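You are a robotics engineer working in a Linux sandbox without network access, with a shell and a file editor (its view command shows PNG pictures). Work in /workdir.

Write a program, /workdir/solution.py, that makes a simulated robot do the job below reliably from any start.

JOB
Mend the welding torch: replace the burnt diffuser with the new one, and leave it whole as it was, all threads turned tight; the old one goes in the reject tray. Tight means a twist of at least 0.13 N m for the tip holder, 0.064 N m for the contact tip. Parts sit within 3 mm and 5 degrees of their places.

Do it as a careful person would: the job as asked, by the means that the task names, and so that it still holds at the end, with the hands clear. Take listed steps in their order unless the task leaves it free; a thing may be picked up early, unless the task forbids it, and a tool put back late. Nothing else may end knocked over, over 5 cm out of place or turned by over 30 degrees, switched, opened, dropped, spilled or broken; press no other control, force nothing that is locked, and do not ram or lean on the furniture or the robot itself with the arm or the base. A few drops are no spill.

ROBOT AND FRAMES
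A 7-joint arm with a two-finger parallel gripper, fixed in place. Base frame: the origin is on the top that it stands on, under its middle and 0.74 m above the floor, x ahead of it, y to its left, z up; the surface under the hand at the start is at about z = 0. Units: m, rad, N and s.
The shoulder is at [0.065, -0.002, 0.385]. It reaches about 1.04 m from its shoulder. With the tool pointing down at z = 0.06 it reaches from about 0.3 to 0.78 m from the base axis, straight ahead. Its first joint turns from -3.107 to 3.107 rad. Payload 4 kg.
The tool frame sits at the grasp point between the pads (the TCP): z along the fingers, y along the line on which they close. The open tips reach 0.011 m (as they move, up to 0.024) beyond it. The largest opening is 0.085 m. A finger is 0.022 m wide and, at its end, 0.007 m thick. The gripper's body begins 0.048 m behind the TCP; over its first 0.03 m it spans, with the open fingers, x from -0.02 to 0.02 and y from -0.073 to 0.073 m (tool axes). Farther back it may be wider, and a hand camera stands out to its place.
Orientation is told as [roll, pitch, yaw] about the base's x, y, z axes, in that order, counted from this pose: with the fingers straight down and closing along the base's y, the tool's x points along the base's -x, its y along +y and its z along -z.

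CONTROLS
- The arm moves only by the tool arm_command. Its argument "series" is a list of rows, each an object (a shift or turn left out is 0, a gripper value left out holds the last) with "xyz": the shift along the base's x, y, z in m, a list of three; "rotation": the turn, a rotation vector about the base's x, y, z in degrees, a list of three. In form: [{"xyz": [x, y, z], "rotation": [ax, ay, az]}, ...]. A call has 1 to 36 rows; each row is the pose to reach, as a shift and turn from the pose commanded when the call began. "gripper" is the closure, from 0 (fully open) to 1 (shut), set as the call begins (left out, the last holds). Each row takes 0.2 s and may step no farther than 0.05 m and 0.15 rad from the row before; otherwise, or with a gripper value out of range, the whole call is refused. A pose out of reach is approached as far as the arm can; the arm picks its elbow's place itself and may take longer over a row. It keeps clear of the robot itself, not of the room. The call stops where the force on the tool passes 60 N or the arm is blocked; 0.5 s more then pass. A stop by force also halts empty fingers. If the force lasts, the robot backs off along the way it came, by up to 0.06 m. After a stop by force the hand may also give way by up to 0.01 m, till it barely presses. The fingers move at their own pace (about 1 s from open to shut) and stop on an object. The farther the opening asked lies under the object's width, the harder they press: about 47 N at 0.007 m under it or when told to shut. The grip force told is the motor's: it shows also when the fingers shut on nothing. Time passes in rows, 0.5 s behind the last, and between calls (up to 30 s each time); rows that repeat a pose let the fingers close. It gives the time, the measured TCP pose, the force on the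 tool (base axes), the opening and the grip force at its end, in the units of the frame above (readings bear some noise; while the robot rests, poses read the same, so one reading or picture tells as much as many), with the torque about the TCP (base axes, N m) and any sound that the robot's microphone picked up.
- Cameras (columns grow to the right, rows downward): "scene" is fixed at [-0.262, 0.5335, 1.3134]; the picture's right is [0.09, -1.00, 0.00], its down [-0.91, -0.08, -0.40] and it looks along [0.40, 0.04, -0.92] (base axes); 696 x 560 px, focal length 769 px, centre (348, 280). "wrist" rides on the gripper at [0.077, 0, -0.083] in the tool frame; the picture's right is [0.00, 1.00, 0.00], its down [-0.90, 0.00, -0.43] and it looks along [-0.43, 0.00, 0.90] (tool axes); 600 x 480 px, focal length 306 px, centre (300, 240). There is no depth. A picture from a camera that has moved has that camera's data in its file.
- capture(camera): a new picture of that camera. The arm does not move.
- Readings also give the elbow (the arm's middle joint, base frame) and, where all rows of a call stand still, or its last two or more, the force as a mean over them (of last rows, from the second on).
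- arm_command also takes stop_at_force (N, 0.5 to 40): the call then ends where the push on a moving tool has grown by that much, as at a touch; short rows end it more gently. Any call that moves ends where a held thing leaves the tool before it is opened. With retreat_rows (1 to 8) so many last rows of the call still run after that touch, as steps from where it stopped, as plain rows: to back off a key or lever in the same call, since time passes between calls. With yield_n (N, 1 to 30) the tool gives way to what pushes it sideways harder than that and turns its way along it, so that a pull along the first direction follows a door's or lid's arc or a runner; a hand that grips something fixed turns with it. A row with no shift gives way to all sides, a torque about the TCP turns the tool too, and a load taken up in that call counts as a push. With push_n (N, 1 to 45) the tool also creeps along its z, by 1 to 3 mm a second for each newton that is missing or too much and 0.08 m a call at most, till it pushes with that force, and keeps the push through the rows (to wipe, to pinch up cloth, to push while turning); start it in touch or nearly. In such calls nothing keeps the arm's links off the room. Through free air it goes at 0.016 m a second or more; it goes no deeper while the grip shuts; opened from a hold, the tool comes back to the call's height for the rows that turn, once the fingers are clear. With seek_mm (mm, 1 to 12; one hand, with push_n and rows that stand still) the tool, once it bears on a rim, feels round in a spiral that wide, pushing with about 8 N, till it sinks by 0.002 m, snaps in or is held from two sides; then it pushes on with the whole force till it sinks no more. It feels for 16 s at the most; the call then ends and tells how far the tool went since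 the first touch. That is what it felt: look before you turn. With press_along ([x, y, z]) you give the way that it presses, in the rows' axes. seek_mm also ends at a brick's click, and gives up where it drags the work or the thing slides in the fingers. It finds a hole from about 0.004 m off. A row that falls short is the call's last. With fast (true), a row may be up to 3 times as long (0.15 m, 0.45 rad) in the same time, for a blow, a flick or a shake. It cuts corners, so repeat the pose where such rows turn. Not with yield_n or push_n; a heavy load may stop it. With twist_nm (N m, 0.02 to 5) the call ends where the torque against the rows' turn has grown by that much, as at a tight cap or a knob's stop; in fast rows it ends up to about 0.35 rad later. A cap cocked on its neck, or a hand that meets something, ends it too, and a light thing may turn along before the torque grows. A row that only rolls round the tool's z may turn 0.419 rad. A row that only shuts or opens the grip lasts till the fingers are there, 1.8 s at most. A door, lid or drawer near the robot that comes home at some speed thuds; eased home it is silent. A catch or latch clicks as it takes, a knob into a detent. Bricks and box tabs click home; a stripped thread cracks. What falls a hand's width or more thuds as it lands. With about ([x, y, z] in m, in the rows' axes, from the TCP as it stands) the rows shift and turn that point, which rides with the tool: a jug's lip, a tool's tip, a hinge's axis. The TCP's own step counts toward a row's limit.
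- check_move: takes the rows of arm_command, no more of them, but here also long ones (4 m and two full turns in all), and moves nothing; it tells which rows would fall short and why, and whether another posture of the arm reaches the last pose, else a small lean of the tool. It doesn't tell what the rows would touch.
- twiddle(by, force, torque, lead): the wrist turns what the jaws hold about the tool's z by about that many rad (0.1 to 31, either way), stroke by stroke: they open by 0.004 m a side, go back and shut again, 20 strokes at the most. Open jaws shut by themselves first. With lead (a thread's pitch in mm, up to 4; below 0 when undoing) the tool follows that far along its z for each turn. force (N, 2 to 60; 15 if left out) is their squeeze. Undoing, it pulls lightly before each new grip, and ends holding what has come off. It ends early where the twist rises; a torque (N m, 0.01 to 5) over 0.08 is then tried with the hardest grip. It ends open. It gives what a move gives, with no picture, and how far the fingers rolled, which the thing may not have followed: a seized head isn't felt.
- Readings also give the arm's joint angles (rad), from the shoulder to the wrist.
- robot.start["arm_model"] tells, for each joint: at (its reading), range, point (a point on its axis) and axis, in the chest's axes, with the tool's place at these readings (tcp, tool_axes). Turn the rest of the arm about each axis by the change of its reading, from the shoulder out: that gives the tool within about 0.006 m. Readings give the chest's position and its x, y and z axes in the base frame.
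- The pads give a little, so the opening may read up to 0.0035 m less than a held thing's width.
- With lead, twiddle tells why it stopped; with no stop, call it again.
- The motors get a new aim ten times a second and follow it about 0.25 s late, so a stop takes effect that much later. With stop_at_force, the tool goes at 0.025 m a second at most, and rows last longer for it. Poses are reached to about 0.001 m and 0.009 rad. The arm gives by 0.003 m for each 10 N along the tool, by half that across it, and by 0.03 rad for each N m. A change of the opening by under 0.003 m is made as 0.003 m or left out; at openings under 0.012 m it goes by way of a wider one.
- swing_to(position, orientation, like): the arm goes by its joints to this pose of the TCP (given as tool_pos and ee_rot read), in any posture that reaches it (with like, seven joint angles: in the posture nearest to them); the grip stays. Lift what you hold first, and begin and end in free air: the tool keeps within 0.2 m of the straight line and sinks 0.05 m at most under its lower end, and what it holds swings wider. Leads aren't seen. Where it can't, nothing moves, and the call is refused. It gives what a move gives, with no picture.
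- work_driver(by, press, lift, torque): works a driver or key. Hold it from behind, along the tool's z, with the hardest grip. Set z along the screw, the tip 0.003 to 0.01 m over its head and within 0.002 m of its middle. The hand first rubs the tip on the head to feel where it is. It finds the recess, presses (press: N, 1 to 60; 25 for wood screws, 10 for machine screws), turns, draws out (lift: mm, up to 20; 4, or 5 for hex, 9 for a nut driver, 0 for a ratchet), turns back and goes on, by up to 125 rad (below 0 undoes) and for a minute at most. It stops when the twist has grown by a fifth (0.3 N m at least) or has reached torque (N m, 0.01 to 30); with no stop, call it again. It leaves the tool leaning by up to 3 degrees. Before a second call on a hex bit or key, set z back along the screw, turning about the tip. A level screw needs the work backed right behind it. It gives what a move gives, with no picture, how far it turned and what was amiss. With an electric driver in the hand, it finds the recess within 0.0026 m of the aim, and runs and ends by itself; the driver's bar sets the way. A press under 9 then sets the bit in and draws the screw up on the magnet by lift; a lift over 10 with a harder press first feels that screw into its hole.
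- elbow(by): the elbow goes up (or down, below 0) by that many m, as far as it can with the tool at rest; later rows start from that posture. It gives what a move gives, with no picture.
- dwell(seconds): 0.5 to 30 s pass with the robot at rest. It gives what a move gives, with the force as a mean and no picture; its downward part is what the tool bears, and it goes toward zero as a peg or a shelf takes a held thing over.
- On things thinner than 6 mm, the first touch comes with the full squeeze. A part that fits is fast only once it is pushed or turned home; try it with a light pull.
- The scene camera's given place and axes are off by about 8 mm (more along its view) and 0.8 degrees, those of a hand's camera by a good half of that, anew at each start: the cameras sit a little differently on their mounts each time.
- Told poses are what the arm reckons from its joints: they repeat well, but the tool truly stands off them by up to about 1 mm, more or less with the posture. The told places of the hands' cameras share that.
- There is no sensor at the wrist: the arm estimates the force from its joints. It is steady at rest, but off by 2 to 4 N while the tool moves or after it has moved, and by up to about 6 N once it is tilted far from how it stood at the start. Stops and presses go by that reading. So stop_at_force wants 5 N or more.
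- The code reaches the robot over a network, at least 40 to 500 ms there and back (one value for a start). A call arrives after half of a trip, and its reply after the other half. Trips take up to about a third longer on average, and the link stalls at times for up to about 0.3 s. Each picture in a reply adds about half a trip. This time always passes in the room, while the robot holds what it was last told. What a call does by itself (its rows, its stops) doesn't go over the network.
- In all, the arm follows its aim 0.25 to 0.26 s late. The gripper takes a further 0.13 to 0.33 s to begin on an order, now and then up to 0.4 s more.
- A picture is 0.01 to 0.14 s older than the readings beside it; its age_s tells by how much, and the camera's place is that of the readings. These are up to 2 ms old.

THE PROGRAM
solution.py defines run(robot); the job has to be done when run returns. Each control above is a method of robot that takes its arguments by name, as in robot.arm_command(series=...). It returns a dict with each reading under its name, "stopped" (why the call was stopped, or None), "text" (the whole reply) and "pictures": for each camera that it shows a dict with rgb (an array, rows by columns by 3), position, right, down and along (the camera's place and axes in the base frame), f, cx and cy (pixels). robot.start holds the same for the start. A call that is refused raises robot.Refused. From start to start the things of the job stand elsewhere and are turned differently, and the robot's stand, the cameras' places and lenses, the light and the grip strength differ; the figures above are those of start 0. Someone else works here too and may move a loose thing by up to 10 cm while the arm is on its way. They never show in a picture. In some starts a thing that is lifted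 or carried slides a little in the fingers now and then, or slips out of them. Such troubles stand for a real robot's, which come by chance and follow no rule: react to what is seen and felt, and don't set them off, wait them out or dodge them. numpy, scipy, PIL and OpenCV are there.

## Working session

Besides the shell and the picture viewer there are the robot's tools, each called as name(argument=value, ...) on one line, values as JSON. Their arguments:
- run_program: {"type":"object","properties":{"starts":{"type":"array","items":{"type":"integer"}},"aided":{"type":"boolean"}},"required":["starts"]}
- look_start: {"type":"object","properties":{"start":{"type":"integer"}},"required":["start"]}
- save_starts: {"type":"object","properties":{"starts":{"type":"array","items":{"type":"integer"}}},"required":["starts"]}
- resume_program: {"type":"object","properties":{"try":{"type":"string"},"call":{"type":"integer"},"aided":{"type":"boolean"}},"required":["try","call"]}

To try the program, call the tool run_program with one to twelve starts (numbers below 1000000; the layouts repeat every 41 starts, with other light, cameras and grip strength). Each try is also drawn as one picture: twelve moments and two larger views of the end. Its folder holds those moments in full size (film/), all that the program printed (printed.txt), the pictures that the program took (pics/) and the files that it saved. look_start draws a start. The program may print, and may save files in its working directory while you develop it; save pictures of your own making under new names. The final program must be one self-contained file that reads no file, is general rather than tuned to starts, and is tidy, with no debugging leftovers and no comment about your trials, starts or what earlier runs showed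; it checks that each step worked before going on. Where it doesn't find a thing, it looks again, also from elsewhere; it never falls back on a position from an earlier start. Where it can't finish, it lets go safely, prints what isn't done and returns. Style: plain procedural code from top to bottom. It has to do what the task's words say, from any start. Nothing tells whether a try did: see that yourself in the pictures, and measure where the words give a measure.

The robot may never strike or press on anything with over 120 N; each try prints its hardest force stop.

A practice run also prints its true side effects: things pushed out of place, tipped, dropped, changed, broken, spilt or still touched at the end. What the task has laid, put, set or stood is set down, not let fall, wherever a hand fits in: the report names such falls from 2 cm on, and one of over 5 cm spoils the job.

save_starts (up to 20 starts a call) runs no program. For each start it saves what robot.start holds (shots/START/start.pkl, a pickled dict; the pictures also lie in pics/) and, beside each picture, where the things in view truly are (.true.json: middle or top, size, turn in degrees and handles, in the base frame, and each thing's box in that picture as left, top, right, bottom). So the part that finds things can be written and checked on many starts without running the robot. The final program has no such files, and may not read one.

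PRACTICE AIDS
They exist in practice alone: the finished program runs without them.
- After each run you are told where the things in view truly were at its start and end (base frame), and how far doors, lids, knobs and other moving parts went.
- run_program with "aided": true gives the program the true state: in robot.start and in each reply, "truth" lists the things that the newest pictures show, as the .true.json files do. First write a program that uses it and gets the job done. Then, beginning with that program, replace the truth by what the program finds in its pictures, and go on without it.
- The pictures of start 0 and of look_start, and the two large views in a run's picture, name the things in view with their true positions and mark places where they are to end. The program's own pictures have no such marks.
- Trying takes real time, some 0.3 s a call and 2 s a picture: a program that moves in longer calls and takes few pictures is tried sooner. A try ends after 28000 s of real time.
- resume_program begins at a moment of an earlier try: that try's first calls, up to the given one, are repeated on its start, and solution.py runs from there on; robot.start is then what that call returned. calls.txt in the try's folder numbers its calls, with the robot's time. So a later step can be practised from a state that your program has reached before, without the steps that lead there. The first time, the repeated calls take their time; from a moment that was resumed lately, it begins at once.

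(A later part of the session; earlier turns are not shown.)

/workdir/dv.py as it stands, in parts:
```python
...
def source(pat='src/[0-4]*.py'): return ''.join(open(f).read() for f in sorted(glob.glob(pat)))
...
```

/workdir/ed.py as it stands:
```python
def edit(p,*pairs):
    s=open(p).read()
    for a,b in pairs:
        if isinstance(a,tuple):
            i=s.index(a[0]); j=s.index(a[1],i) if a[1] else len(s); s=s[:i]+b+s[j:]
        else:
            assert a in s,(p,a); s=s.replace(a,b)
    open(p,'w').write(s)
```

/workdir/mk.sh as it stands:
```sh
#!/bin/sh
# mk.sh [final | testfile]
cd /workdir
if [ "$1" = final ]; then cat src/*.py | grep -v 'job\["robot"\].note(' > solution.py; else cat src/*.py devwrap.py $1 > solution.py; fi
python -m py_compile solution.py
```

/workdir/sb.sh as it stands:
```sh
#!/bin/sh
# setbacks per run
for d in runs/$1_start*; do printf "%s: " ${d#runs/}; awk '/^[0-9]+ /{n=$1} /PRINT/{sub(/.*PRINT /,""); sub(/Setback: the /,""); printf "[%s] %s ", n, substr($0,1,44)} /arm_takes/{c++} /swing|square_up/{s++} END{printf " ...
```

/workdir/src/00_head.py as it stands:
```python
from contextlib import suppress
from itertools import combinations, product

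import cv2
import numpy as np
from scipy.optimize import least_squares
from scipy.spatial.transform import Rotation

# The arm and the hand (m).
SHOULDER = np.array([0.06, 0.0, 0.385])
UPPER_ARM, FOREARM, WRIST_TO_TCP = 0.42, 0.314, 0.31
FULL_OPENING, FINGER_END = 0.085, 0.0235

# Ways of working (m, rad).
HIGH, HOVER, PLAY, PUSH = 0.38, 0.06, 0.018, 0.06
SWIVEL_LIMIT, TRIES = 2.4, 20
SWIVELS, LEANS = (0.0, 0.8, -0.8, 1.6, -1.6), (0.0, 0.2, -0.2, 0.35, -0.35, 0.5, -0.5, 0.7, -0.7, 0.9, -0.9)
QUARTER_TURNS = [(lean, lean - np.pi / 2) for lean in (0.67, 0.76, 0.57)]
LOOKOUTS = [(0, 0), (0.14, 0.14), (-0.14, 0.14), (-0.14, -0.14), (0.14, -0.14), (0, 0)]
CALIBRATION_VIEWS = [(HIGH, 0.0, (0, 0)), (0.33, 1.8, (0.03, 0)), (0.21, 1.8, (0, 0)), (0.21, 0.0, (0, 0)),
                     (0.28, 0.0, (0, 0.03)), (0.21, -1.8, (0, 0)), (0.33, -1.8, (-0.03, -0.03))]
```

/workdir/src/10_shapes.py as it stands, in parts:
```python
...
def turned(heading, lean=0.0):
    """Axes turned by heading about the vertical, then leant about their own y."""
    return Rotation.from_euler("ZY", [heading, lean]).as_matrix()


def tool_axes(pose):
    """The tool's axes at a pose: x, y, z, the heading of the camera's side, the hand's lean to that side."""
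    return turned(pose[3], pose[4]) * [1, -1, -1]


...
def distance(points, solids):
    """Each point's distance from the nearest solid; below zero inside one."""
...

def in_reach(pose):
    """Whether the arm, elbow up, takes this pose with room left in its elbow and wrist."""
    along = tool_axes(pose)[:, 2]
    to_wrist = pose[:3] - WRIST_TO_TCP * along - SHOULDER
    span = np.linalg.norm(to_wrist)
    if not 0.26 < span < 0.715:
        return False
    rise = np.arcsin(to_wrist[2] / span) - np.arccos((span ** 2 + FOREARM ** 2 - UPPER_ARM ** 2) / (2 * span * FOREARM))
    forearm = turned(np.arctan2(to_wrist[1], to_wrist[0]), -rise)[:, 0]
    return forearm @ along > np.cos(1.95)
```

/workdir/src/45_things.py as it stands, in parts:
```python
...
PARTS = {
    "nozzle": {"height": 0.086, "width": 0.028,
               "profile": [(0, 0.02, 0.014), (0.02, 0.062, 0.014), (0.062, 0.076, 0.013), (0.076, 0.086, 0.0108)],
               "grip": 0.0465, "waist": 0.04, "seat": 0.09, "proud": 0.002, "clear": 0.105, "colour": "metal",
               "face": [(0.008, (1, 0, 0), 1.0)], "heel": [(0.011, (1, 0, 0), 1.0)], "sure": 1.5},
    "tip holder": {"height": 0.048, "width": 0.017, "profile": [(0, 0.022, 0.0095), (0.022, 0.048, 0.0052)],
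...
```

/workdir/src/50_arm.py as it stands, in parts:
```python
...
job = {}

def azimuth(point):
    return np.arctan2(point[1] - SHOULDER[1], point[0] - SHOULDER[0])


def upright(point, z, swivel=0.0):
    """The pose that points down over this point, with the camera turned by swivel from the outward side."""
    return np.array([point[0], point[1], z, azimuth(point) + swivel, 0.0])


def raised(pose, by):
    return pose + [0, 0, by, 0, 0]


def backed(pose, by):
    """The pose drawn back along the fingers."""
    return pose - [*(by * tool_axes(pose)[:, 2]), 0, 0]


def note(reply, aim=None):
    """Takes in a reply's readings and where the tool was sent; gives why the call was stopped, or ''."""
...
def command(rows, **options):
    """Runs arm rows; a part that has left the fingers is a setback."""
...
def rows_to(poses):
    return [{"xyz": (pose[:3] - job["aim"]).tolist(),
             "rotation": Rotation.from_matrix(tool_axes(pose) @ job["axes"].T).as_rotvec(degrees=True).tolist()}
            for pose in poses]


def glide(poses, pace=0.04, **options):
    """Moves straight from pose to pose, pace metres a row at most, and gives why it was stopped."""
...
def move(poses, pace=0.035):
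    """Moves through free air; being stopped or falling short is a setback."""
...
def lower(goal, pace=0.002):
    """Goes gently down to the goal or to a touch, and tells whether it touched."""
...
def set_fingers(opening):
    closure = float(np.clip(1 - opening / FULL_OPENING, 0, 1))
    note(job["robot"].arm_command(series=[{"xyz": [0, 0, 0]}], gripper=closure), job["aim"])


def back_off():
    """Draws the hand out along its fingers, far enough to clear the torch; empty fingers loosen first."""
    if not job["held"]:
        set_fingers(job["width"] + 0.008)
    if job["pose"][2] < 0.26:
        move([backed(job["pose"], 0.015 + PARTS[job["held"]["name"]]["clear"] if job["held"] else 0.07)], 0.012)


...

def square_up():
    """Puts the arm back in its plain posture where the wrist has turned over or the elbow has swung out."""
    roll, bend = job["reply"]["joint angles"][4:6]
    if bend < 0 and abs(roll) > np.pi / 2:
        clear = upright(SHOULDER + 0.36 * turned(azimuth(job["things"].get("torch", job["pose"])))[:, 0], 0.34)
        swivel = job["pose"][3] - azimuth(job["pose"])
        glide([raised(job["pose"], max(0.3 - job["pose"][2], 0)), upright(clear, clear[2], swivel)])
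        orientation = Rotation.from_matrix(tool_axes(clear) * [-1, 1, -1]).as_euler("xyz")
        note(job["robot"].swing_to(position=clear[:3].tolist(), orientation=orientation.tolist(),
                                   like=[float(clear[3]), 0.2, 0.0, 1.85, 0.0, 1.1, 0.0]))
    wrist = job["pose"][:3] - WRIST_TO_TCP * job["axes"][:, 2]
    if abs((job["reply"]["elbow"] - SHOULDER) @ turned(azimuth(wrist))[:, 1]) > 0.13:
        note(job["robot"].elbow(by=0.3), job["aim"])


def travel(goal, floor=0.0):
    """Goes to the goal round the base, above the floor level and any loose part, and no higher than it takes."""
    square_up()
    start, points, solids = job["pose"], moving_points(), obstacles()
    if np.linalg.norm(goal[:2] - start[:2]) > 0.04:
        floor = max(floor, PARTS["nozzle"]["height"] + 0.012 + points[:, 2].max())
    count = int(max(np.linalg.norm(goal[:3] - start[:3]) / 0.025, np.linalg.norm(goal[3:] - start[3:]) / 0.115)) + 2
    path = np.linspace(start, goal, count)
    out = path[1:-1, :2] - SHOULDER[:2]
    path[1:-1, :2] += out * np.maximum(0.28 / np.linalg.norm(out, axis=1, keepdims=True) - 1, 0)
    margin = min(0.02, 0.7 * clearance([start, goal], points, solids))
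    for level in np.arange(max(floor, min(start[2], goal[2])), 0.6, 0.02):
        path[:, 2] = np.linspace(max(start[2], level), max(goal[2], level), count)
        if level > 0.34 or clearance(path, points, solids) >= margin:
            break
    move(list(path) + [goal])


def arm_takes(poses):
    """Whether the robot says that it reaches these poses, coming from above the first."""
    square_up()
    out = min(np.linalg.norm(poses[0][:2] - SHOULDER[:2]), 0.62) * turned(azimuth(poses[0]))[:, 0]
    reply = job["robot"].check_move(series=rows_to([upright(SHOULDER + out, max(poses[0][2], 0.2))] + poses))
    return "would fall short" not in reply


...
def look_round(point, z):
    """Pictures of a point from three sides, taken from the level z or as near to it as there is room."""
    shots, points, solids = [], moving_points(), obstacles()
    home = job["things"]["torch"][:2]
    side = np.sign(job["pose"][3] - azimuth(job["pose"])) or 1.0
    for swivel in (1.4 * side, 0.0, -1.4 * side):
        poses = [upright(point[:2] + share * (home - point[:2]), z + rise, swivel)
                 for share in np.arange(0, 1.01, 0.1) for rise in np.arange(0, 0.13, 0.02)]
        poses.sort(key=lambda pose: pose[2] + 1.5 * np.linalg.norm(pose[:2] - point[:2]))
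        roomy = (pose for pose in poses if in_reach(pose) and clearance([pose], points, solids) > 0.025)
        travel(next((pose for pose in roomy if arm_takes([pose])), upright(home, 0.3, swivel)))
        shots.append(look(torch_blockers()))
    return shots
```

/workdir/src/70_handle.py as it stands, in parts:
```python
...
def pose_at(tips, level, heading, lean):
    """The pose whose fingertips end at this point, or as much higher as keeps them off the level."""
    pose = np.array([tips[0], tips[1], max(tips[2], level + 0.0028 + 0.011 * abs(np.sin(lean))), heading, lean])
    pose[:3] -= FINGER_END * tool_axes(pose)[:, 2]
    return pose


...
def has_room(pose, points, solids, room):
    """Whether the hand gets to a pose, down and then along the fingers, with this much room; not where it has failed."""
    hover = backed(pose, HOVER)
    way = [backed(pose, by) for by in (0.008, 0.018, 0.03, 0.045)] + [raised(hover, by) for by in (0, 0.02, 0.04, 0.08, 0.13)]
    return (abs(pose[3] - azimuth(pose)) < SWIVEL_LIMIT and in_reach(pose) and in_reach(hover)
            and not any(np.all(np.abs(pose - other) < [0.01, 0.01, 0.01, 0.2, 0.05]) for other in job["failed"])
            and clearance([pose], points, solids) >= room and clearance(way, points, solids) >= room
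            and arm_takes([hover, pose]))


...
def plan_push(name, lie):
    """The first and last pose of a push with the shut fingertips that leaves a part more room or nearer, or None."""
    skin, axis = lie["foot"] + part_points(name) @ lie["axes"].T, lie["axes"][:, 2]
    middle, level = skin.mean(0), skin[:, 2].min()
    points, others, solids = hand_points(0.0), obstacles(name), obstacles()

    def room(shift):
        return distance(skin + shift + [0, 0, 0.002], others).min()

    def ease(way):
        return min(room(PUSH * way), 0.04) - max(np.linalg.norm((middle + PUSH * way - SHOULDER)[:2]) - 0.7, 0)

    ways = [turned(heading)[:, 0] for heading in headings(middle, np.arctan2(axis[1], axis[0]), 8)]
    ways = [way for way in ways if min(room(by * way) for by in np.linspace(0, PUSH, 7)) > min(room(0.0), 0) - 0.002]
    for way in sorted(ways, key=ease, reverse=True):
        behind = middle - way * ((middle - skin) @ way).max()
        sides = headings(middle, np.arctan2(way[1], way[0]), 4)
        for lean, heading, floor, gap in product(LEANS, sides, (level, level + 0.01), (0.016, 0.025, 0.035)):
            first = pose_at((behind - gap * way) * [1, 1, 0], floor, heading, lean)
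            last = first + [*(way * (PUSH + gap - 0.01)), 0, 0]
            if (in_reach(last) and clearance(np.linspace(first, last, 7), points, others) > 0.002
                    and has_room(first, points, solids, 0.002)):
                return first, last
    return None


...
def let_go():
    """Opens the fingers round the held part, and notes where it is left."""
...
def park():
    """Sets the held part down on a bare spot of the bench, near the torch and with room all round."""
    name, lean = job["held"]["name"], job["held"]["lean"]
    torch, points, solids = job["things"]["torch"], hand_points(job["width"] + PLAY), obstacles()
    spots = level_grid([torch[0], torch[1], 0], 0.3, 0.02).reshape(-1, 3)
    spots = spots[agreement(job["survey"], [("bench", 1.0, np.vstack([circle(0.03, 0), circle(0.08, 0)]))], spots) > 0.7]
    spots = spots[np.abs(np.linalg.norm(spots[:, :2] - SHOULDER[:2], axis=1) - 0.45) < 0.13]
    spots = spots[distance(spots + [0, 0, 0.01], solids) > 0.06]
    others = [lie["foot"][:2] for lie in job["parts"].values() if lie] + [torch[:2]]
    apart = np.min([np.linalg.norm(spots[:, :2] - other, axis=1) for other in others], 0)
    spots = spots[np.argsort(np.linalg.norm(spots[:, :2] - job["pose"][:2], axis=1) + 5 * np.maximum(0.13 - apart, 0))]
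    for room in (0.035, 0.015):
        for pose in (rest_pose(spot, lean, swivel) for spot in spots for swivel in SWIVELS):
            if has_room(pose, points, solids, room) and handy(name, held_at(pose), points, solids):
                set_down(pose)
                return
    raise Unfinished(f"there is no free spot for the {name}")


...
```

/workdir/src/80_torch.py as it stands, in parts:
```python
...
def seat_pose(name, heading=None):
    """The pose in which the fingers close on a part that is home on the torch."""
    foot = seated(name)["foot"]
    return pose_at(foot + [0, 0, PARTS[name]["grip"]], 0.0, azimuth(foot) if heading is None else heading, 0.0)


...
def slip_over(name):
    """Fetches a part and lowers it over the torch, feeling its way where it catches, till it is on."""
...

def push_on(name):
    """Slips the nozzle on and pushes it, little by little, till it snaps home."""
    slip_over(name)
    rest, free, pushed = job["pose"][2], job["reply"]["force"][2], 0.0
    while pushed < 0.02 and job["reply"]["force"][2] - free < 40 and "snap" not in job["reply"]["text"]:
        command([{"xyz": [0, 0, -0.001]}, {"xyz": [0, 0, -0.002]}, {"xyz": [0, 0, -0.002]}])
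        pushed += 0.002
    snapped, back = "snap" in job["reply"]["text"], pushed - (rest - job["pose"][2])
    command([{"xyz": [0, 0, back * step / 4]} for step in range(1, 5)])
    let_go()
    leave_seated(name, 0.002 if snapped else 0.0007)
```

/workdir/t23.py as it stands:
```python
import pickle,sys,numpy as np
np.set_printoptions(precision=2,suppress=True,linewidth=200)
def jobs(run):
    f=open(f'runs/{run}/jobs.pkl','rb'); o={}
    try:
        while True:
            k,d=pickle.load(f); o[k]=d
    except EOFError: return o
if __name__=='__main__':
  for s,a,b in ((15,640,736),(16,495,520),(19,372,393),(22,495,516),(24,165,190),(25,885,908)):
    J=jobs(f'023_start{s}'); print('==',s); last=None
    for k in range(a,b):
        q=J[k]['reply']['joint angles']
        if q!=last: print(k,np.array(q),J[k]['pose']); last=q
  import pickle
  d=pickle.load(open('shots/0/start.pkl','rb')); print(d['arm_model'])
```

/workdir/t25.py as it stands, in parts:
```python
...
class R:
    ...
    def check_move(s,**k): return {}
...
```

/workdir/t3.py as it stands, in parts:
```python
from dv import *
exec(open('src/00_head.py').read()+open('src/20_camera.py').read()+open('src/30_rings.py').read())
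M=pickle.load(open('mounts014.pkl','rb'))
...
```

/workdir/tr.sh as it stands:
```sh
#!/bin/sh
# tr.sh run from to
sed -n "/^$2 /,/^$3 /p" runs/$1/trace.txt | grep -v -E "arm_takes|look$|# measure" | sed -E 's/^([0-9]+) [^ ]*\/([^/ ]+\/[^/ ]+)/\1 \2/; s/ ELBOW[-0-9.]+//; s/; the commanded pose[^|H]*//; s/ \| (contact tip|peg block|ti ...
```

```bash
cd /workdir && python - <<'E'
from ed import edit
edit('src/10_shapes.py',
(('def in_reach(',None),'''def azimuth(point):
    return np.arctan2(point[1] - SHOULDER[1], point[0] - SHOULDER[0])


def in_reach(pose, walls):
    """Whether the arm takes this pose with its elbow up and off the walls, and its wrist bent the plain way."""
    along = tool_axes(pose)[:, 2]
    to_wrist = pose[:3] - WRIST_TO_TCP * along - SHOULDER
    span = np.linalg.norm(to_wrist)
    if not 0.26 < span < 0.715:
        return False
    droop = np.arccos((span ** 2 + FOREARM ** 2 - UPPER_ARM ** 2) / (2 * span * FOREARM)) - np.arcsin(to_wrist[2] / span)
    forearm, left, over = turned(np.arctan2(to_wrist[1], to_wrist[0]), droop).T
    elbow = SHOULDER + to_wrist - FOREARM * forearm - ELBOW_SWAY * (pose[3] - azimuth(pose)) * left
    return forearm @ along > np.cos(1.95) and over @ along < 0.2 - 0.5 * abs(pose[4]) and distance(elbow, walls) > 0.06

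'''))
edit('src/00_head.py',('UPPER_ARM, FOREARM, WRIST_TO_TCP = 0.42, 0.314, 0.31','UPPER_ARM, FOREARM, WRIST_TO_TCP, ELBOW_SWAY = 0.42, 0.314, 0.31, 0.06'),
('# The arm and the hand (m).','# The arm and the hand (m); the elbow sways aside by so much for each radian that the hand swivels.'))
edit('src/50_arm.py',
('''def azimuth(point):
    return np.arctan2(point[1] - SHOULDER[1], point[0] - SHOULDER[0])


''',''),
(('def square_up(','def travel('),''),
('''def back_off():
    """Draws the hand out along its fingers, far enough to clear the torch; empty fingers loosen first."""
    if not job["held"]:
        set_fingers(job["width"] + 0.008)
''','''def raise_elbow():
    """Brings the elbow back up where it has swung out to one side."""
    wrist = job["pose"][:3] - WRIST_TO_TCP * job["axes"][:, 2]
    if abs((job["reply"]["elbow"] - SHOULDER) @ turned(azimuth(wrist))[:, 1]) > 0.13:
        note(job["robot"].elbow(by=0.3), job["aim"])


def unwind_wrist():
    """Where the wrist has turned over, which hampers its swivel, swings it back in free air."""
    roll, bend = job["reply"]["joint angles"][4:6]
    if bend < 0 and abs(roll) > np.pi / 2:
        free = upright(SHOULDER + 0.36 * turned(azimuth(job["things"].get("torch", job["pose"])))[:, 0], 0.34)
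        swivel = job["pose"][3] - azimuth(job["pose"])
        glide([raised(job["pose"], max(0.3 - job["pose"][2], 0)), upright(free, free[2], swivel)])
        orientation = Rotation.from_matrix(tool_axes(free) * [-1, 1, -1]).as_euler("xyz")
        note(job["robot"].swing_to(position=free[:3].tolist(), orientation=orientation.tolist(),
                                   like=[float(free[3]), 0.2, 0.0, 1.85, 0.0, 1.1, 0.0]))


def back_off():
    """Draws the hand out along its fingers, far enough to clear the torch; empty fingers loosen first."""
    if not job["held"]:
        set_fingers(job["width"] + 0.008)
    raise_elbow()
'''),
('''    """Goes to the goal round the base, above the floor level and any loose part, and no higher than it takes."""
    square_up()
''','''    """Goes to the goal round the base, above the floor level and any loose part, and upright while it turns."""
    unwind_wrist()
    raise_elbow()
'''),
('''    count = int(max(np.linalg.norm(goal[:3] - start[:3]) / 0.025, np.linalg.norm(goal[3:] - start[3:]) / 0.115)) + 2
    path = np.linspace(start, goal, count)
''','''    turn, leans = abs(goal[3] - start[3]), np.abs([start[4], goal[4]])
    count = int(max(np.linalg.norm(goal[:3] - start[:3]) / 0.025, (turn + leans.sum()) / 0.115)) + 2
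    path = np.linspace(start, goal, count)
    if turn > 0.3:
        swept, stages = np.linspace(0, turn + leans.sum(), count), np.cumsum([0, leans[0], turn, leans[1]])
        path[:, 3] = np.interp(swept, stages[1:3], [start[3], goal[3]])
        path[:, 4] = np.interp(swept, stages, [start[4], 0, 0, goal[4]])
'''),
(('    square_up()\n    out =','    return "would'),'''    unwind_wrist()
    out = min(np.linalg.norm(poses[0][:2] - SHOULDER[:2]), 0.62) * turned(azimuth(poses[0]))[:, 0]
    above = upright(SHOULDER + out, max(poses[0][2], 0.2))
    reply = job["robot"].check_move(series=rows_to([(job["pose"] + above) / 2, above] + poses))
'''),
('if in_reach(pose) and','if in_reach(pose, job["walls"]) and'))
edit('src/70_handle.py',
('in_reach(pose) and in_reach(hover)','in_reach(pose, job["walls"]) and in_reach(hover, job["walls"])'),
('in_reach(last)','in_reach(last, job["walls"])'),
('axis=1) - 0.45) < 0.13]','axis=1) - 0.48) < 0.12]'))
edit('src/80_torch.py',
(('def push_on(','    rest, free'),'''def push_on(name):
    """Slips the nozzle on, and presses on its rim with the fingertips, little by little, till it snaps home."""
    part = PARTS[name]
    slip_over(name)
    let_go()
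    rim = raised(seat_pose(name), part["height"] - part["grip"])
    move([raised(rim, 0.015)], 0.012)
    set_fingers(0.014)
    lower(raised(rim, part["proud"]))
'''),
('''    command([{"xyz": [0, 0, back * step / 4]} for step in range(1, 5)])
    let_go()
''','''    command([{"xyz": [0, 0, back * step / 4]} for step in range(1, 5)])
    move([raised(rim, 0.015)], 0.012)
    set_fingers(part["width"] + PLAY)
'''))
E
./mk.sh; cat > t29.py <<'E'
from dv import *
exec(source('src/*.py'))
for r in (0.28,0.32,0.36,0.4,0.45,0.5,0.55,0.6,0.7,0.8,0.88):
    s=''
    for lean in (0,0.35,0.67,0.9):
        ok=[int(np.degrees(a)) for a in np.radians(np.arange(0,181,15)) if all(in_reach(backed(pose_at([0.06+r,0,0],0,-a,lean),b)*[1,1,1,1,1],[]) for b in (0,HOVER))]
        s+=f' lean{lean}: '+(f'{min(ok)}-{max(ok)}' if ok else '-')
    print(r,s)
E
python t29.py; grep -n "^725 " runs/034_start29/trace.txt | cut -c1-60; sed -n '/^70[0-9] /,/^726 /p' runs/034_start29/trace.txt | grep -E "^[0-9]+" | awk '{print $1,$2}' | tail -22 | head -12
```

```text
0.28  lean0: 0-180 lean0.35: 0-90 lean0.67: 0-90 lean0.9: 0-105
0.32  lean0: 0-180 lean0.35: 0-90 lean0.67: 0-105 lean0.9: 0-105
0.36  lean0: 0-180 lean0.35: 0-105 lean0.67: 0-105 lean0.9: 0-105
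0.4  lean0: 0-180 lean0.35: 0-105 lean0.67: 0-105 lean0.9: 29-105
0.45  lean0: 0-180 lean0.35: 0-119 lean0.67: 0-105 lean0.9: 45-105
0.5  lean0: 0-180 lean0.35: 0-135 lean0.67: 45-105 lean0.9: 75-105
0.55  lean0: 0-180 lean0.35: 0-150 lean0.67: 59-119 lean0.9: 75-105
0.6  lean0: 0-180 lean0.35: 45-180 lean0.67: 75-119 lean0.9: 90-105
0.7  lean0: 0-180 lean0.35: 90-180 lean0.67: 105-135 lean0.9: 105-119
0.8  lean0: - lean0.35: 150-180 lean0.67: 135-150 lean0.9: -
0.88  lean0: - lean0.35: - lean0.67: 165-180 lean0.9: -
771:725 push_on/slip_over/lower t1200 p[0.4195,0.2199,0.1834
705 push_on/slip_over/pick_up/find/examine/look_round/<genexpr>/arm_takes
706 push_on/slip_over/pick_up/find/examine/look_round/travel
707 push_on/slip_over/pick_up/find/examine/look_round/look
708 push_on/slip_over/pick_up/find/examine/look_round/<genexpr>/arm_takes
709 push_on/slip_over/pick_up/find/examine/look_round/travel
710 push_on/slip_over/pick_up/find/examine/look_round/look
711 push_on/slip_over/pick_up/find/examine/look_round/<genexpr>/arm_takes
712 push_on/slip_over/pick_up/find/examine/look_round/travel
713 push_on/slip_over/pick_up/find/examine/look_round/look
714 push_on/slip_over/pick_up/lift/plan_grip/has_room/arm_takes
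715 push_on/slip_over/pick_up/lift/set_fingers
716 push_on/slip_over/pick_up/lift/travel
```

run_program(starts=[29,21,23,5,30,31,33,35,36,40,0,17], aided=true)

```text
start 29: the program ran to its end; ended at 930 s after 502 calls; force stops 0; side effects: none; picture: runs/035_start29/film.png
truly, at the start (base frame, m): new diffuser middle [0.48, 0.318, 0.009], turned -143.0 degrees; tip holder middle [0.42, 0.22, 0.14], turned -180.0 degrees; contact tip middle [0.42, 0.22, 0.161], turned -180.0 degrees; torch nozzle middle [0.42, 0.22, 0.133], turned 180.0 degrees; scrap top [0.67, 0.23, 0.004], turned 180.0 degrees; torch leaflet middle [0.504, -0.062, 0.133], turned -168.0 degrees; reject tray middle [0.67, 0.23, 0.015], turned 180.0 degrees
truly, at the end (base frame, m): contact tip middle [0.42, 0.22, 0.16], turned 162.0 degrees; torch nozzle middle [0.42, 0.22, 0.133], turned -180.0 degrees; burnt diffuser middle [0.652, 0.222, 0.013], turned 170.0 degrees; scrap top [0.671, 0.23, 0.004], turned 180.0 degrees; peg block middle [0.25, 0.28, 0.01], turned 180.0 degrees; torch leaflet middle [0.504, -0.062, 0.133], turned -168.0 degrees; tip block middle [0.21, 0.18, 0.007], turned 180.0 degrees; reject tray middle [0.671, 0.23, 0.015], turned 180.0 degrees
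[502] The torch is mended, and the burnt diffuser is in the reject tray.

start 21: the program ran to its end; ended at 1093 s after 362 calls; force stops 0; side effects: none; picture: runs/035_start21/film.png
truly, at the start (base frame, m): new diffuser middle [0.516, 0.115, 0.01], turned 2.0 degrees; contact tip middle [0.47, 0.17, 0.161], turned -180.0 degrees; torch nozzle middle [0.47, 0.17, 0.133], turned 180.0 degrees; scrap top [0.72, 0.18, 0.004], turned 180.0 degrees; peg block middle [0.3, 0.23, 0.01], turned 180.0 degrees; torch leaflet middle [0.571, -0.04, 0.133], turned 180.0 degrees; tip block middle [0.26, 0.13, 0.007], turned 180.0 degrees
truly, at the end (base frame, m): contact tip middle [0.47, 0.17, 0.16], turned -25.0 degrees; torch nozzle middle [0.47, 0.17, 0.133], turned -178.0 degrees; burnt diffuser middle [0.7, 0.175, 0.013], turned 173.0 degrees; scrap top [0.722, 0.181, 0.004], turned -180.0 degrees; torch leaflet middle [0.571, -0.04, 0.133], turned 180.0 degrees; peg block middle [0.3, 0.23, 0.01], turned 180.0 degrees; tip block middle [0.26, 0.13, 0.007], turned 180.0 degrees; reject tray middle [0.722, 0.181, 0.015], turned -180.0 degrees
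[362] The torch is mended, and the burnt diffuser is in the reject tray.

start 23: the program ran to its end; ended at 775 s after 366 calls; force stops 0; side effects: none; picture: runs/035_start23/film.png
truly, at the start (base frame, m): new diffuser middle [0.32, 0.25, 0.009], turned 1.0 degrees; tip holder middle [0.42, 0.12, 0.14], turned -180.0 degrees; contact tip middle [0.42, 0.12, 0.161], turned -180.0 degrees; torch nozzle middle [0.42, 0.12, 0.133], turned 180.0 degrees; scrap top [0.67, 0.13, 0.004], turned 180.0 degrees; torch leaflet middle [0.537, -0.087, 0.133], turned 176.0 degrees; reject tray middle [0.67, 0.13, 0.015], turned 180.0 degrees
truly, at the end (base frame, m): contact tip middle [0.42, 0.12, 0.16], turned 151.0 degrees; torch nozzle middle [0.42, 0.12, 0.133], turned -178.0 degrees; burnt diffuser middle [0.651, 0.125, 0.013], turned 174.0 degrees; scrap top [0.671, 0.13, 0.004], turned -180.0 degrees; torch leaflet middle [0.537, -0.087, 0.133], turned 176.0 degrees; peg block middle [0.25, 0.18, 0.01], turned 180.0 degrees; tip block middle [0.21, 0.08, 0.007], turned 180.0 degrees; reject tray middle [0.671, 0.13, 0.015], turned -180.0 degrees
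[366] The torch is mended, and the burnt diffuser is in the reject tray.

start 5: the program ran to its end; ended at 831 s after 288 calls; force stops 0; side effects: none; picture: runs/035_start5/film.png
truly, at the start (base frame, m): new diffuser middle [0.642, 0.044, 0.009], turned 164.0 degrees; contact tip middle [0.52, 0.12, 0.161], turned -180.0 degrees; torch nozzle middle [0.52, 0.12, 0.133], turned 180.0 degrees; scrap top [0.77, 0.13, 0.004], turned 180.0 degrees; torch leaflet middle [0.529, -0.128, 0.133], turned -172.0 degrees; tip block middle [0.31, 0.08, 0.007], turned 180.0 degrees; reject tray middle [0.77, 0.13, 0.015], turned 180.0 degrees
truly, at the end (base frame, m): contact tip middle [0.52, 0.12, 0.16], turned 146.0 degrees; torch nozzle middle [0.52, 0.12, 0.133], turned 179.0 degrees; burnt diffuser middle [0.751, 0.125, 0.013], turned 175.0 degrees; scrap top [0.771, 0.131, 0.004], turned -180.0 degrees; torch leaflet middle [0.529, -0.128, 0.133], turned -172.0 degrees; peg block middle [0.35, 0.18, 0.01], turned 180.0 degrees; tip block middle [0.31, 0.08, 0.007], turned 180.0 degrees; reject tray middle [0.771, 0.131, 0.015], turned -180.0 degrees
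[288] The torch is mended, and the burnt diffuser is in the reject tray.

start 30: the program ran to its end; ended at 804 s after 373 calls; force stops 0; side effects: none; picture: runs/035_start30/film.png
truly, at the start (base frame, m): new diffuser middle [0.428, 0.264, 0.009], turned -78.0 degrees; contact tip middle [0.42, 0.17, 0.161], turned -180.0 degrees; torch nozzle middle [0.42, 0.17, 0.133], turned 180.0 degrees; scrap top [0.67, 0.18, 0.004], turned 180.0 degrees
truly, at the end (base frame, m): contact tip middle [0.42, 0.17, 0.16], turned 158.0 degrees; torch nozzle middle [0.42, 0.17, 0.133], turned 180.0 degrees; burnt diffuser middle [0.65, 0.174, 0.013], turned 171.0 degrees; scrap top [0.67, 0.18, 0.004], turned -180.0 degrees; peg block middle [0.25, 0.23, 0.01], turned 180.0 degrees; tip block middle [0.21, 0.13, 0.007], turned 180.0 degrees; torch leaflet middle [0.421, -0.136, 0.133], turned -177.0 degrees; reject tray middle [0.67, 0.18, 0.015], turned -180.0 degrees
[373] The torch is mended, and the burnt diffuser is in the reject tray.

start 31: the program ran to its end; ended at 776 s after 255 calls; force stops 0; side effects: none; picture: runs/035_start31/film.png
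truly, at the start (base frame, m): new diffuser middle [0.306, 0.121, 0.009], turned 63.0 degrees; contact tip middle [0.52, 0.22, 0.161], turned -180.0 degrees; torch nozzle middle [0.52, 0.22, 0.133], turned 180.0 degrees; scrap top [0.77, 0.23, 0.004], turned 180.0 degrees; peg block middle [0.35, 0.28, 0.01], turned 180.0 degrees; tip block middle [0.31, 0.18, 0.007], turned 180.0 degrees; torch leaflet middle [0.639, -0.049, 0.133], turned -173.0 degrees
truly, at the end (base frame, m): contact tip middle [0.52, 0.22, 0.16], turned 157.0 degrees; torch nozzle middle [0.52, 0.22, 0.133], turned -179.0 degrees; burnt diffuser middle [0.753, 0.225, 0.013], turned -176.0 degrees; scrap top [0.771, 0.231, 0.004], turned -180.0 degrees; peg block middle [0.35, 0.28, 0.01], turned 180.0 degrees; torch leaflet middle [0.639, -0.049, 0.133], turned -173.0 degrees; tip block middle [0.31, 0.18, 0.007], turned 180.0 degrees; reject tray middle [0.771, 0.231, 0.015], turned -180.0 degrees
[255] The torch is mended, and the burnt diffuser is in the reject tray.

start 33: the program ran to its end; ended at 739 s after 2282 calls; force stops 0; side effects: none; picture: runs/035_start33/film.png
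truly, at the start (base frame, m): new diffuser middle [0.281, 0.373, 0.009], turned -21.0 degrees; contact tip middle [0.42, 0.12, 0.161], turned -180.0 degrees; torch nozzle middle [0.42, 0.12, 0.133], turned 180.0 degrees; scrap top [0.67, 0.13, 0.004], turned 180.0 degrees; torch leaflet middle [0.445, -0.122, 0.133], turned -165.0 degrees
truly, at the end (base frame, m): insulating ring middle [0.42, 0.12, 0.109], turned -180.0 degrees; new diffuser middle [0.281, 0.373, 0.009], turned -21.0 degrees; tip holder middle [0.42, 0.12, 0.147], turned 30.0 degrees; contact tip middle [0.42, 0.12, 0.168], turned 30.0 degrees; torch nozzle middle [0.36, 0.24, 0.043], turned -159.0 degrees; burnt diffuser middle [0.42, 0.12, 0.12], turned -180.0 degrees; scrap top [0.67, 0.13, 0.004], turned 180.0 degrees; torch leaflet middle [0.445, -0.122, 0.133], turned -165.0 degrees; peg block middle [0.25, 0.18, 0.01], turned 180.0 degrees; tip block middle [0.21, 0.08, 0.007], turned 180.0 degrees; reject tray middle [0.67, 0.13, 0.015], turned 180.0 degrees
[2282] Stopped: there is no free spot for the tip holder. Not done: unscrew the tip holder; put the burnt diffuser in the reject tray; fit the new diffuser; screw the tip holder on tight; tighten the contact tip; push the nozzle on.

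start 35: the program ran to its end; ended at 803 s after 406 calls; force stops 0; side effects: none; picture: runs/035_start35/film.png
truly, at the start (base frame, m): new diffuser middle [0.236, 0.366, 0.009], turned 154.0 degrees; contact tip middle [0.42, 0.22, 0.161], turned -180.0 degrees; torch nozzle middle [0.42, 0.22, 0.133], turned 180.0 degrees; scrap top [0.67, 0.23, 0.004], turned 180.0 degrees; torch leaflet middle [0.494, -0.018, 0.133], turned -179.0 degrees
truly, at the end (base frame, m): contact tip middle [0.42, 0.22, 0.16], turned 162.0 degrees; torch nozzle middle [0.42, 0.22, 0.133], turned 180.0 degrees; burnt diffuser middle [0.651, 0.223, 0.013], turned 169.0 degrees; scrap top [0.671, 0.23, 0.004], turned 180.0 degrees; torch leaflet middle [0.494, -0.018, 0.133], turned -179.0 degrees; peg block middle [0.25, 0.28, 0.01], turned 180.0 degrees; tip block middle [0.21, 0.18, 0.007], turned 180.0 degrees; reject tray middle [0.671, 0.23, 0.015], turned 180.0 degrees
[406] The torch is mended, and the burnt diffuser is in the reject tray.

start 36: the program ran to its end; ended at 905 s after 220 calls; force stops 0; side effects: none; picture: runs/035_start36/film.png
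truly, at the start (base frame, m): new diffuser middle [0.319, 0.361, 0.009], turned -88.0 degrees; contact tip middle [0.52, 0.22, 0.161], turned -180.0 degrees; torch nozzle middle [0.52, 0.22, 0.133], turned 180.0 degrees; scrap top [0.77, 0.23, 0.004], turned 180.0 degrees; torch leaflet middle [0.64, -0.054, 0.133], turned 168.0 degrees
truly, at the end (base frame, m): contact tip middle [0.52, 0.22, 0.16], turned -25.0 degrees; torch nozzle middle [0.52, 0.22, 0.133], turned -180.0 degrees; burnt diffuser middle [0.751, 0.225, 0.013], turned 175.0 degrees; scrap top [0.771, 0.23, 0.004], turned -180.0 degrees; peg block middle [0.35, 0.28, 0.01], turned 180.0 degrees; tip block middle [0.31, 0.18, 0.007], turned 180.0 degrees; torch leaflet middle [0.64, -0.054, 0.133], turned 168.0 degrees; reject tray middle [0.771, 0.23, 0.015], turned -180.0 degrees
[220] The torch is mended, and the burnt diffuser is in the reject tray.

start 40: the program ran to its end; ended at 941 s after 304 calls; force stops 0; side effects: none; picture: runs/035_start40/film.png
truly, at the start (base frame, m): new diffuser middle [0.464, 0.398, 0.009], turned -94.0 degrees; contact tip middle [0.52, 0.22, 0.161], turned -180.0 degrees; torch nozzle middle [0.52, 0.22, 0.133], turned 180.0 degrees; scrap top [0.77, 0.23, 0.004], turned 180.0 degrees; peg block middle [0.35, 0.28, 0.01], turned 180.0 degrees; tip block middle [0.31, 0.18, 0.007], turned 180.0 degrees
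truly, at the end (base frame, m): contact tip middle [0.52, 0.22, 0.16], turned -141.0 degrees; torch nozzle middle [0.52, 0.22, 0.133], turned -135.0 degrees; burnt diffuser middle [0.75, 0.224, 0.013], turned 174.0 degrees; scrap top [0.772, 0.231, 0.004], turned 180.0 degrees; peg block middle [0.35, 0.28, 0.01], turned 180.0 degrees; torch leaflet middle [0.606, -0.041, 0.133], turned -165.0 degrees; tip block middle [0.31, 0.18, 0.007], turned 180.0 degrees; reject tray middle [0.772, 0.231, 0.015], turned 180.0 degrees
[304] The torch is mended, and the burnt diffuser is in the reject tray.

start 0: the program ran to its end; ended at 540 s after 153 calls; force stops 0; side effects: none; picture: runs/035_start0/film.png
truly, at the start (base frame, m): new diffuser middle [0.245, 0.546, 0.019], turned 117.0 degrees; contact tip middle [0.28, 0.52, 0.161], turned -90.0 degrees; torch nozzle middle [0.28, 0.52, 0.133], turned -90.0 degrees; scrap top [0.27, 0.77, 0.004], turned -90.0 degrees
truly, at the end (base frame, m): insulating ring middle [0.28, 0.52, 0.109], turned -90.0 degrees; new diffuser middle [0.245, 0.546, 0.019], turned 117.0 degrees; tip holder middle [0.119, 0.499, 0.011], turned 52.0 degrees; contact tip middle [0.119, 0.499, 0.032], turned 52.0 degrees; torch nozzle middle [0.339, 0.4, 0.043], turned -102.0 degrees; burnt diffuser middle [0.019, 0.581, 0.009], turned -64.0 degrees; scrap top [0.27, 0.77, 0.004], turned -90.0 degrees; peg block middle [0.22, 0.35, 0.01], turned -90.0 degrees; reject tray middle [0.27, 0.77, 0.015], turned -90.0 degrees; tip block middle [0.32, 0.31, 0.007], turned -90.0 degrees
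[153] Stopped: it kept going wrong. Not done: put the burnt diffuser in the reject tray; fit the new diffuser; screw the tip holder on tight; tighten the contact tip; push the nozzle on.

start 17: the program ran to its end; ended at 866 s after 396 calls; force stops 0; side effects: none; picture: runs/035_start17/film.png
truly, at the start (base frame, m): new diffuser middle [0.34, 0.226, 0.009], turned -30.0 degrees; contact tip middle [0.47, 0.22, 0.161], turned -180.0 degrees; torch nozzle middle [0.47, 0.22, 0.133], turned 180.0 degrees; scrap top [0.72, 0.23, 0.004], turned 180.0 degrees
truly, at the end (base frame, m): contact tip middle [0.47, 0.22, 0.16], turned 159.0 degrees; torch nozzle middle [0.47, 0.22, 0.133], turned -179.0 degrees; burnt diffuser middle [0.701, 0.224, 0.013], turned 171.0 degrees; scrap top [0.721, 0.23, 0.004], turned 180.0 degrees; torch leaflet middle [0.595, 0.014, 0.133], turned -170.0 degrees; peg block middle [0.3, 0.28, 0.01], turned 180.0 degrees; tip block middle [0.26, 0.18, 0.007], turned 180.0 degrees; reject tray middle [0.721, 0.23, 0.015], turned 180.0 degrees
[396] The torch is mended, and the burnt diffuser is in the reject tray.
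```

```bash
cd /workdir && ./sb.sh 035 260; ./tr.sh 035_start33 50 62 200; ./tr.sh 035_start0 72 118 200 | grep -v look_round/travel | tail -22; cat > t30.py <<'E'
from t23 import *
import sys
J=jobs(sys.argv[1]); last=None
for k in range(int(sys.argv[2]),int(sys.argv[3])):
    q=J[k]['reply']['joint angles']
    if q!=last: print(k,np.array(q),J[k]['pose'],J[k]['reply']['elbow']); last=q
E
python t30.py 035_start33 52 70
```

```text
035_start0: [94] arm did not get through (it fell short). [95] arm did not get through (it fell short). [96] arm did not get through (it fell short). [97] arm did not get through (it fell short). [98] arm did not get through (it fell short). [99] arm did not get through (
035_start17: [396] The torch is mended, and the burnt diffuser   {checks 209 squares 0}
035_start21: [362] The torch is mended, and the burnt diffuser   {checks 130 squares 0}
035_start23: [366] The torch is mended, and the burnt diffuser   {checks 179 squares 0}
035_start29: [502] The torch is mended, and the burnt diffuser   {checks 317 squares 0}
035_start30: [373] The torch is mended, and the burnt diffuser   {checks 185 squares 0}
035_start31: [255] The torch is mended, and the burnt diffuser   {checks 69 squares 0}
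035_start33: [2282] Stopped: there is no free spot for the tip h  {checks 2213 squares 0}
035_start35: [406] The torch is mended, and the burnt diffuser   {checks 216 squares 0}
035_start36: [220] The torch is mended, and the burnt diffuser   {checks 22 squares 0}
035_start40: [66] tip holder slipped out of the fingers. [169] tip holder slipped out of the fingers. [304] The torch is mended, and the burnt diffuser   {checks 46 squares 0}
035_start5: [288] The torch is mended, and the burnt diffuser   {checks 102 squares 0}
94 discard/travel t441 p[0.267,0.7002,0.1743] r[0,0,-1.37] w0.0194 g36 F[1,1,1] HAND[0,0,19]t0
   # PRINT Setback: the arm did not get through (it fell short).
95 back_off t442 p[0.2658,0.6985,0.1983] r[0,0.01,-1.37] w0.0194 g36 F[-0,1,-1] HAND[0,0,19]t1
   # PRINT Setback: the arm did not get through (it fell short).
96 back_off t444 p[0.2659,0.6965,0.2182] r[0,0.02,-1.37] w0.0194 g36 F[-0,1,-1] HAND[0,0,19]t1
   # PRINT Setback: the arm did not get through (it fell short).
97 back_off t446 p[0.2651,0.6943,0.2377] r[0,0.02,-1.37] w0.0194 g36 F[-1,2,-0] HAND[0,0,19]t1
   # PRINT Setback: the arm did not get through (it fell short).
98 back_off t447 p[0.2642,0.6926,0.2495] r[0,0.03,-1.37] w0.0194 g36 F[1,-2,-1] HAND[0,0,20]t1
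   # PRINT Setback: the arm did not get through (it fell short).
99 back_off t448 p[0.2645,0.6911,0.2622] r[0,0.04,-1.37] w0.0194 g36 F[1,-2,0] HAND[0,1,19]t2
   # PRINT Setback: the arm did not get through (it fell short).
110 discard/travel t466 p[0.2658,0.7032,0.1716] r[-0,0.01,-2.3] w0.0194 g36 F[-1,-3,2] HAND[0,0,19]t1
   # PRINT Setback: the arm did not get through (it fell short).
111 back_off t468 p[0.2659,0.7006,0.2014] r[-0,0.02,-2.3] w0.0194 g36 F[2,-0,0] HAND[0,0,19]t1
   # PRINT Setback: the arm did not get through (it fell short).
112 back_off t470 p[0.2642,0.6982,0.2246] r[-0,0.03,-2.3] w0.0194 g36 F[3,0,-0] HAND[0,1,19]t1
   # PRINT Setback: the arm did not get through (it fell short).
113 back_off t471 p[0.2633,0.6953,0.2484] r[-0,0.03,-2.3] w0.0194 g36 F[1,-0,-1] HAND[0,0,19]t2
   # PRINT Setback: the arm did not get through (it fell short).
114 back_off t472 p[0.2623,0.6932,0.26] r[-0,0.04,-2.3] w0.0194 g36 F[0,-0,-1] HAND[0,0,19]t2
   # PRINT Setback: the arm did not get through (it fell short).
52 [ 3.06 -1.09  1.92  2.1   1.29  1.06 -2.56] [ 0.35  0.25  0.12 -0.69 -0.  ] [0.431, -0.0159, 0.5831]
```

```bash
cd /workdir && ./tr.sh 035_start33 30 52 200 | tail -22;  python t30.py 035_start33 28 53; ./tr.sh 035_start0 72 95 200 | tail -8; python t30.py 035_start0 80 96
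```

```text
49 look_round/travel t44 p[0.3498,0.2483,0.1246] r[-0,0,2.45] w0.0852 g0 F[2,1,0]
28 [ 2.53 -0.26  2.13  1.97  0.25  1.05 -2.03] [ 0.39  0.09  0.33 -1.52 -0.  ] [0.1519, -0.0459, 0.7931]
49 [ 3.06 -1.09  1.92  2.1   1.29  1.06 -2.56] [ 0.35  0.25  0.12 -0.69 -0.  ] [0.431, -0.0159, 0.5831]
83 reject/get_off_torch t422 p[0.2786,0.5205,0.1845] r[-0,-0,-1.97] w0.0194 g36 F[0,-1,0]
85 look_round/travel t427 p[0.2734,0.6444,0.2399] r[0,0,2.99] w0.0194 g36 F[-2,-1,-1]
86 look_round/look | tip holder [0.119,0.499,0.011] y52 t0
88 look_round/travel t432 p[0.2738,0.6441,0.2401] r[0,-0,-1.9] w0.0194 g36 F[0,-0,0] HAND[0,0,19]t0
91 look_round/travel t436 p[0.274,0.6447,0.2403] r[0,-0,-0.49] w0.0194 g36 F[0,-1,-1] HAND[0,0,19]t0
94 discard/travel t441 p[0.267,0.7002,0.1743] r[0,0,-1.37] w0.0194 g36 F[1,1,1] HAND[0,0,19]t0
   # PRINT Setback: the arm did not get through (it fell short).
95 back_off t442 p[0.2658,0.6985,0.1983] r[0,0.01,-1.37] w0.0194 g36 F[-0,1,-1] HAND[0,0,19]t1
80 [ 1.31  0.81  0.26  1.37 -0.23  0.98  0.17] [ 0.28  0.52  0.19  1.17 -0.  ] [0.1441, 0.2951, 0.6728]
81 [ 1.31  0.89  0.26  1.41 -0.27  0.88  0.2 ] [ 0.28  0.52  0.14  1.17 -0.  ] [0.1491, 0.315, 0.6491]
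82 [ 1.31  0.89  0.26  1.41 -0.27  0.88  0.2 ] [ 0.28  0.52  0.14  1.17 -0.  ] [0.1491, 0.315, 0.6491]
83 [ 1.32  0.83  0.27  1.36 -0.24  0.99  0.17] [0.28 0.52 0.18 1.17 0.01] [0.1428, 0.299, 0.6689]
85 [ 1.4   1.08  0.55  0.66 -0.47  1.48 -1.23] [ 0.27  0.64  0.24 -0.15 -0.01] [0.1289, 0.366, 0.5799]
88 [ 1.34  1.06  0.32  0.65 -0.28  1.46  0.1 ] [0.27 0.64 0.24 1.25 0.  ] [0.15, 0.358, 0.5871]
91 [ 1.28  1.06  0.11  0.65 -0.09  1.44  1.43] [0.27 0.64 0.24 2.65 0.  ] [0.1709, 0.3499, 0.5909]
94 [ 1.29  1.42  0.28  0.04 -0.27  1.69  0.5 ] [ 0.27  0.7   0.17  1.77 -0.01] [0.182, 0.398, 0.448]
95 [ 1.29  1.38  0.31  0.04 -0.31  1.71  0.5 ] [ 0.27  0.7   0.2   1.77 -0.01] [0.1809, 0.3959, 0.4608]
```

```bash
cd /workdir && python t30.py 035_start33 0 30; cat > t31.py <<'E'
from t23 import *
import glob,sys
for r in sorted(sum((glob.glob(f'runs/{a}_start*') for a in sys.argv[1:]),[])):
    J=jobs(r[5:]); Q=np.array([j['reply']['joint angles'] for j in J.values()])
    print(r[5:],'j2min %.2f@%d'%(Q[:,1].min(),Q[:,1].argmin()),'j3max %.1f'%abs(Q[:,2]).max(),'j1',Q[:,0].min().round(1),Q[:,0].max().round(1),'j6min %.2f'%Q[:,5].min(),'j5 %.1f'%abs(Q[:,4]).max(),end=' | ')
    import collections
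    c=collections.Counter('/'.join(l.split()[1].split('/')[:2]) for l in open(r+'/trace.txt') if 'arm_takes' in l); print([x for x in c.most_common(2) if x[1]>9])
E
python t31.py 035
```

```text
0 [ 2.25 -0.78  1.4   1.53  0.78  1.72  2.36] [0.47 0.   0.43 3.14 0.  ] [0.2509, -0.219, 0.6889]
2 [ 2.4  -0.33  2.18  1.53  0.27  1.42  2.9 ] [0.47 0.   0.43 3.14 0.  ] [0.168, -0.0768, 0.7849]
3 [ 2.71 -0.28  2.29  1.71  0.22  1.25  0.07] [0.43 0.11 0.38 0.53 0.  ] [0.1679, -0.033, 0.7901]
4 [ 2.71 -0.29  2.26  1.72  0.24  1.24 -0.2 ] [ 0.43  0.12  0.38  0.3  -0.  ] [0.1709, -0.034, 0.79]
6 [ 2.58 -0.61  1.84  1.77  0.61  1.25  1.21] [0.45 0.12 0.33 2.11 0.  ] [0.2649, -0.114, 0.734]
8 [ 2.9  -0.36  2.48  1.76  0.24  1.1   1.6 ] [0.45 0.12 0.33 2.11 0.  ] [0.2039, -0.0179, 0.78]
9 [ 2.85 -0.56  2.35  2.04  0.57  0.76  1.28] [ 0.42  0.12  0.21  2.13 -0.  ] [0.2759, -0.0481, 0.743]
11 [ 2.85 -0.56  2.35  2.04  0.58  0.77 -0.53] [ 0.42  0.12  0.21  0.33 -0.  ] [0.277, -0.049, 0.743]
13 [ 2.82 -0.48  2.2   1.91  0.46  0.98 -0.42] [0.42 0.15 0.28 0.4  0.  ] [0.2442, -0.0448, 0.7611]
15 [ 2.85 -0.56  2.35  2.04  0.56  0.77 -2.3 ] [ 0.42  0.12  0.21 -1.46  0.01] [0.2759, -0.048, 0.7429]
17 [ 2.53 -0.26  2.13  1.97  0.25  1.05 -2.03] [ 0.39  0.09  0.33 -1.52 -0.  ] [0.1519, -0.0459, 0.7931]
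035_start0 j2min 0.10@0 j3max 1.8 j1 0.7 1.8 j6min 0.51 j5 1.7 | [('reject/discard', 16), ('put_aside/park', 12)]
035_start17 j2min 0.26@0 j3max 1.1 j1 -0.1 1.4 j6min 0.11 j5 0.9 | [('put_aside/park', 190)]
035_start21 j2min 0.32@16 j3max 1.1 j1 -0.2 1.2 j6min 0.28 j5 0.9 | [('put_aside/park', 89), ('fit_diffuser/slip_over', 26)]
035_start23 j2min 0.16@15 j3max 1.2 j1 -0.4 1.2 j6min 0.11 j5 1.0 | [('put_aside/park', 160)]
035_start29 j2min 0.28@15 j3max 1.1 j1 -0.1 1.4 j6min 0.16 j5 1.0 | [('put_aside/park', 298)]
035_start30 j2min 0.23@16 j3max 1.1 j1 -0.3 1.2 j6min 0.14 j5 1.0 | [('put_aside/park', 166)]
035_start31 j2min 0.48@2 j3max 1.0 j1 -0.1 1.4 j6min -0.20 j5 1.0 | [('put_aside/park', 50)]
035_start33 j2min -1.30@150 j3max 2.5 j1 2.3 3.1 j6min 0.76 j5 1.5 | [('put_aside/park', 1062), ('stand_down/park', 1061)]
035_start35 j2min 0.26@15 j3max 1.1 j1 -0.1 1.3 j6min 0.25 j5 1.0 | [('put_aside/park', 197)]
035_start36 j2min -1.42@93 j3max 3.0 j1 -2.9 -1.7 j6min 0.43 j5 1.3 | []
035_start40 j2min 0.29@0 j3max 1.0 j1 -0.1 1.9 j6min 0.26 j5 1.0 | [('screw_on/slip_over', 21)]
035_start5 j2min 0.42@2 j3max 1.0 j1 -0.3 1.0 j6min 0.28 j5 0.9 | [('put_aside/park', 83)]
```

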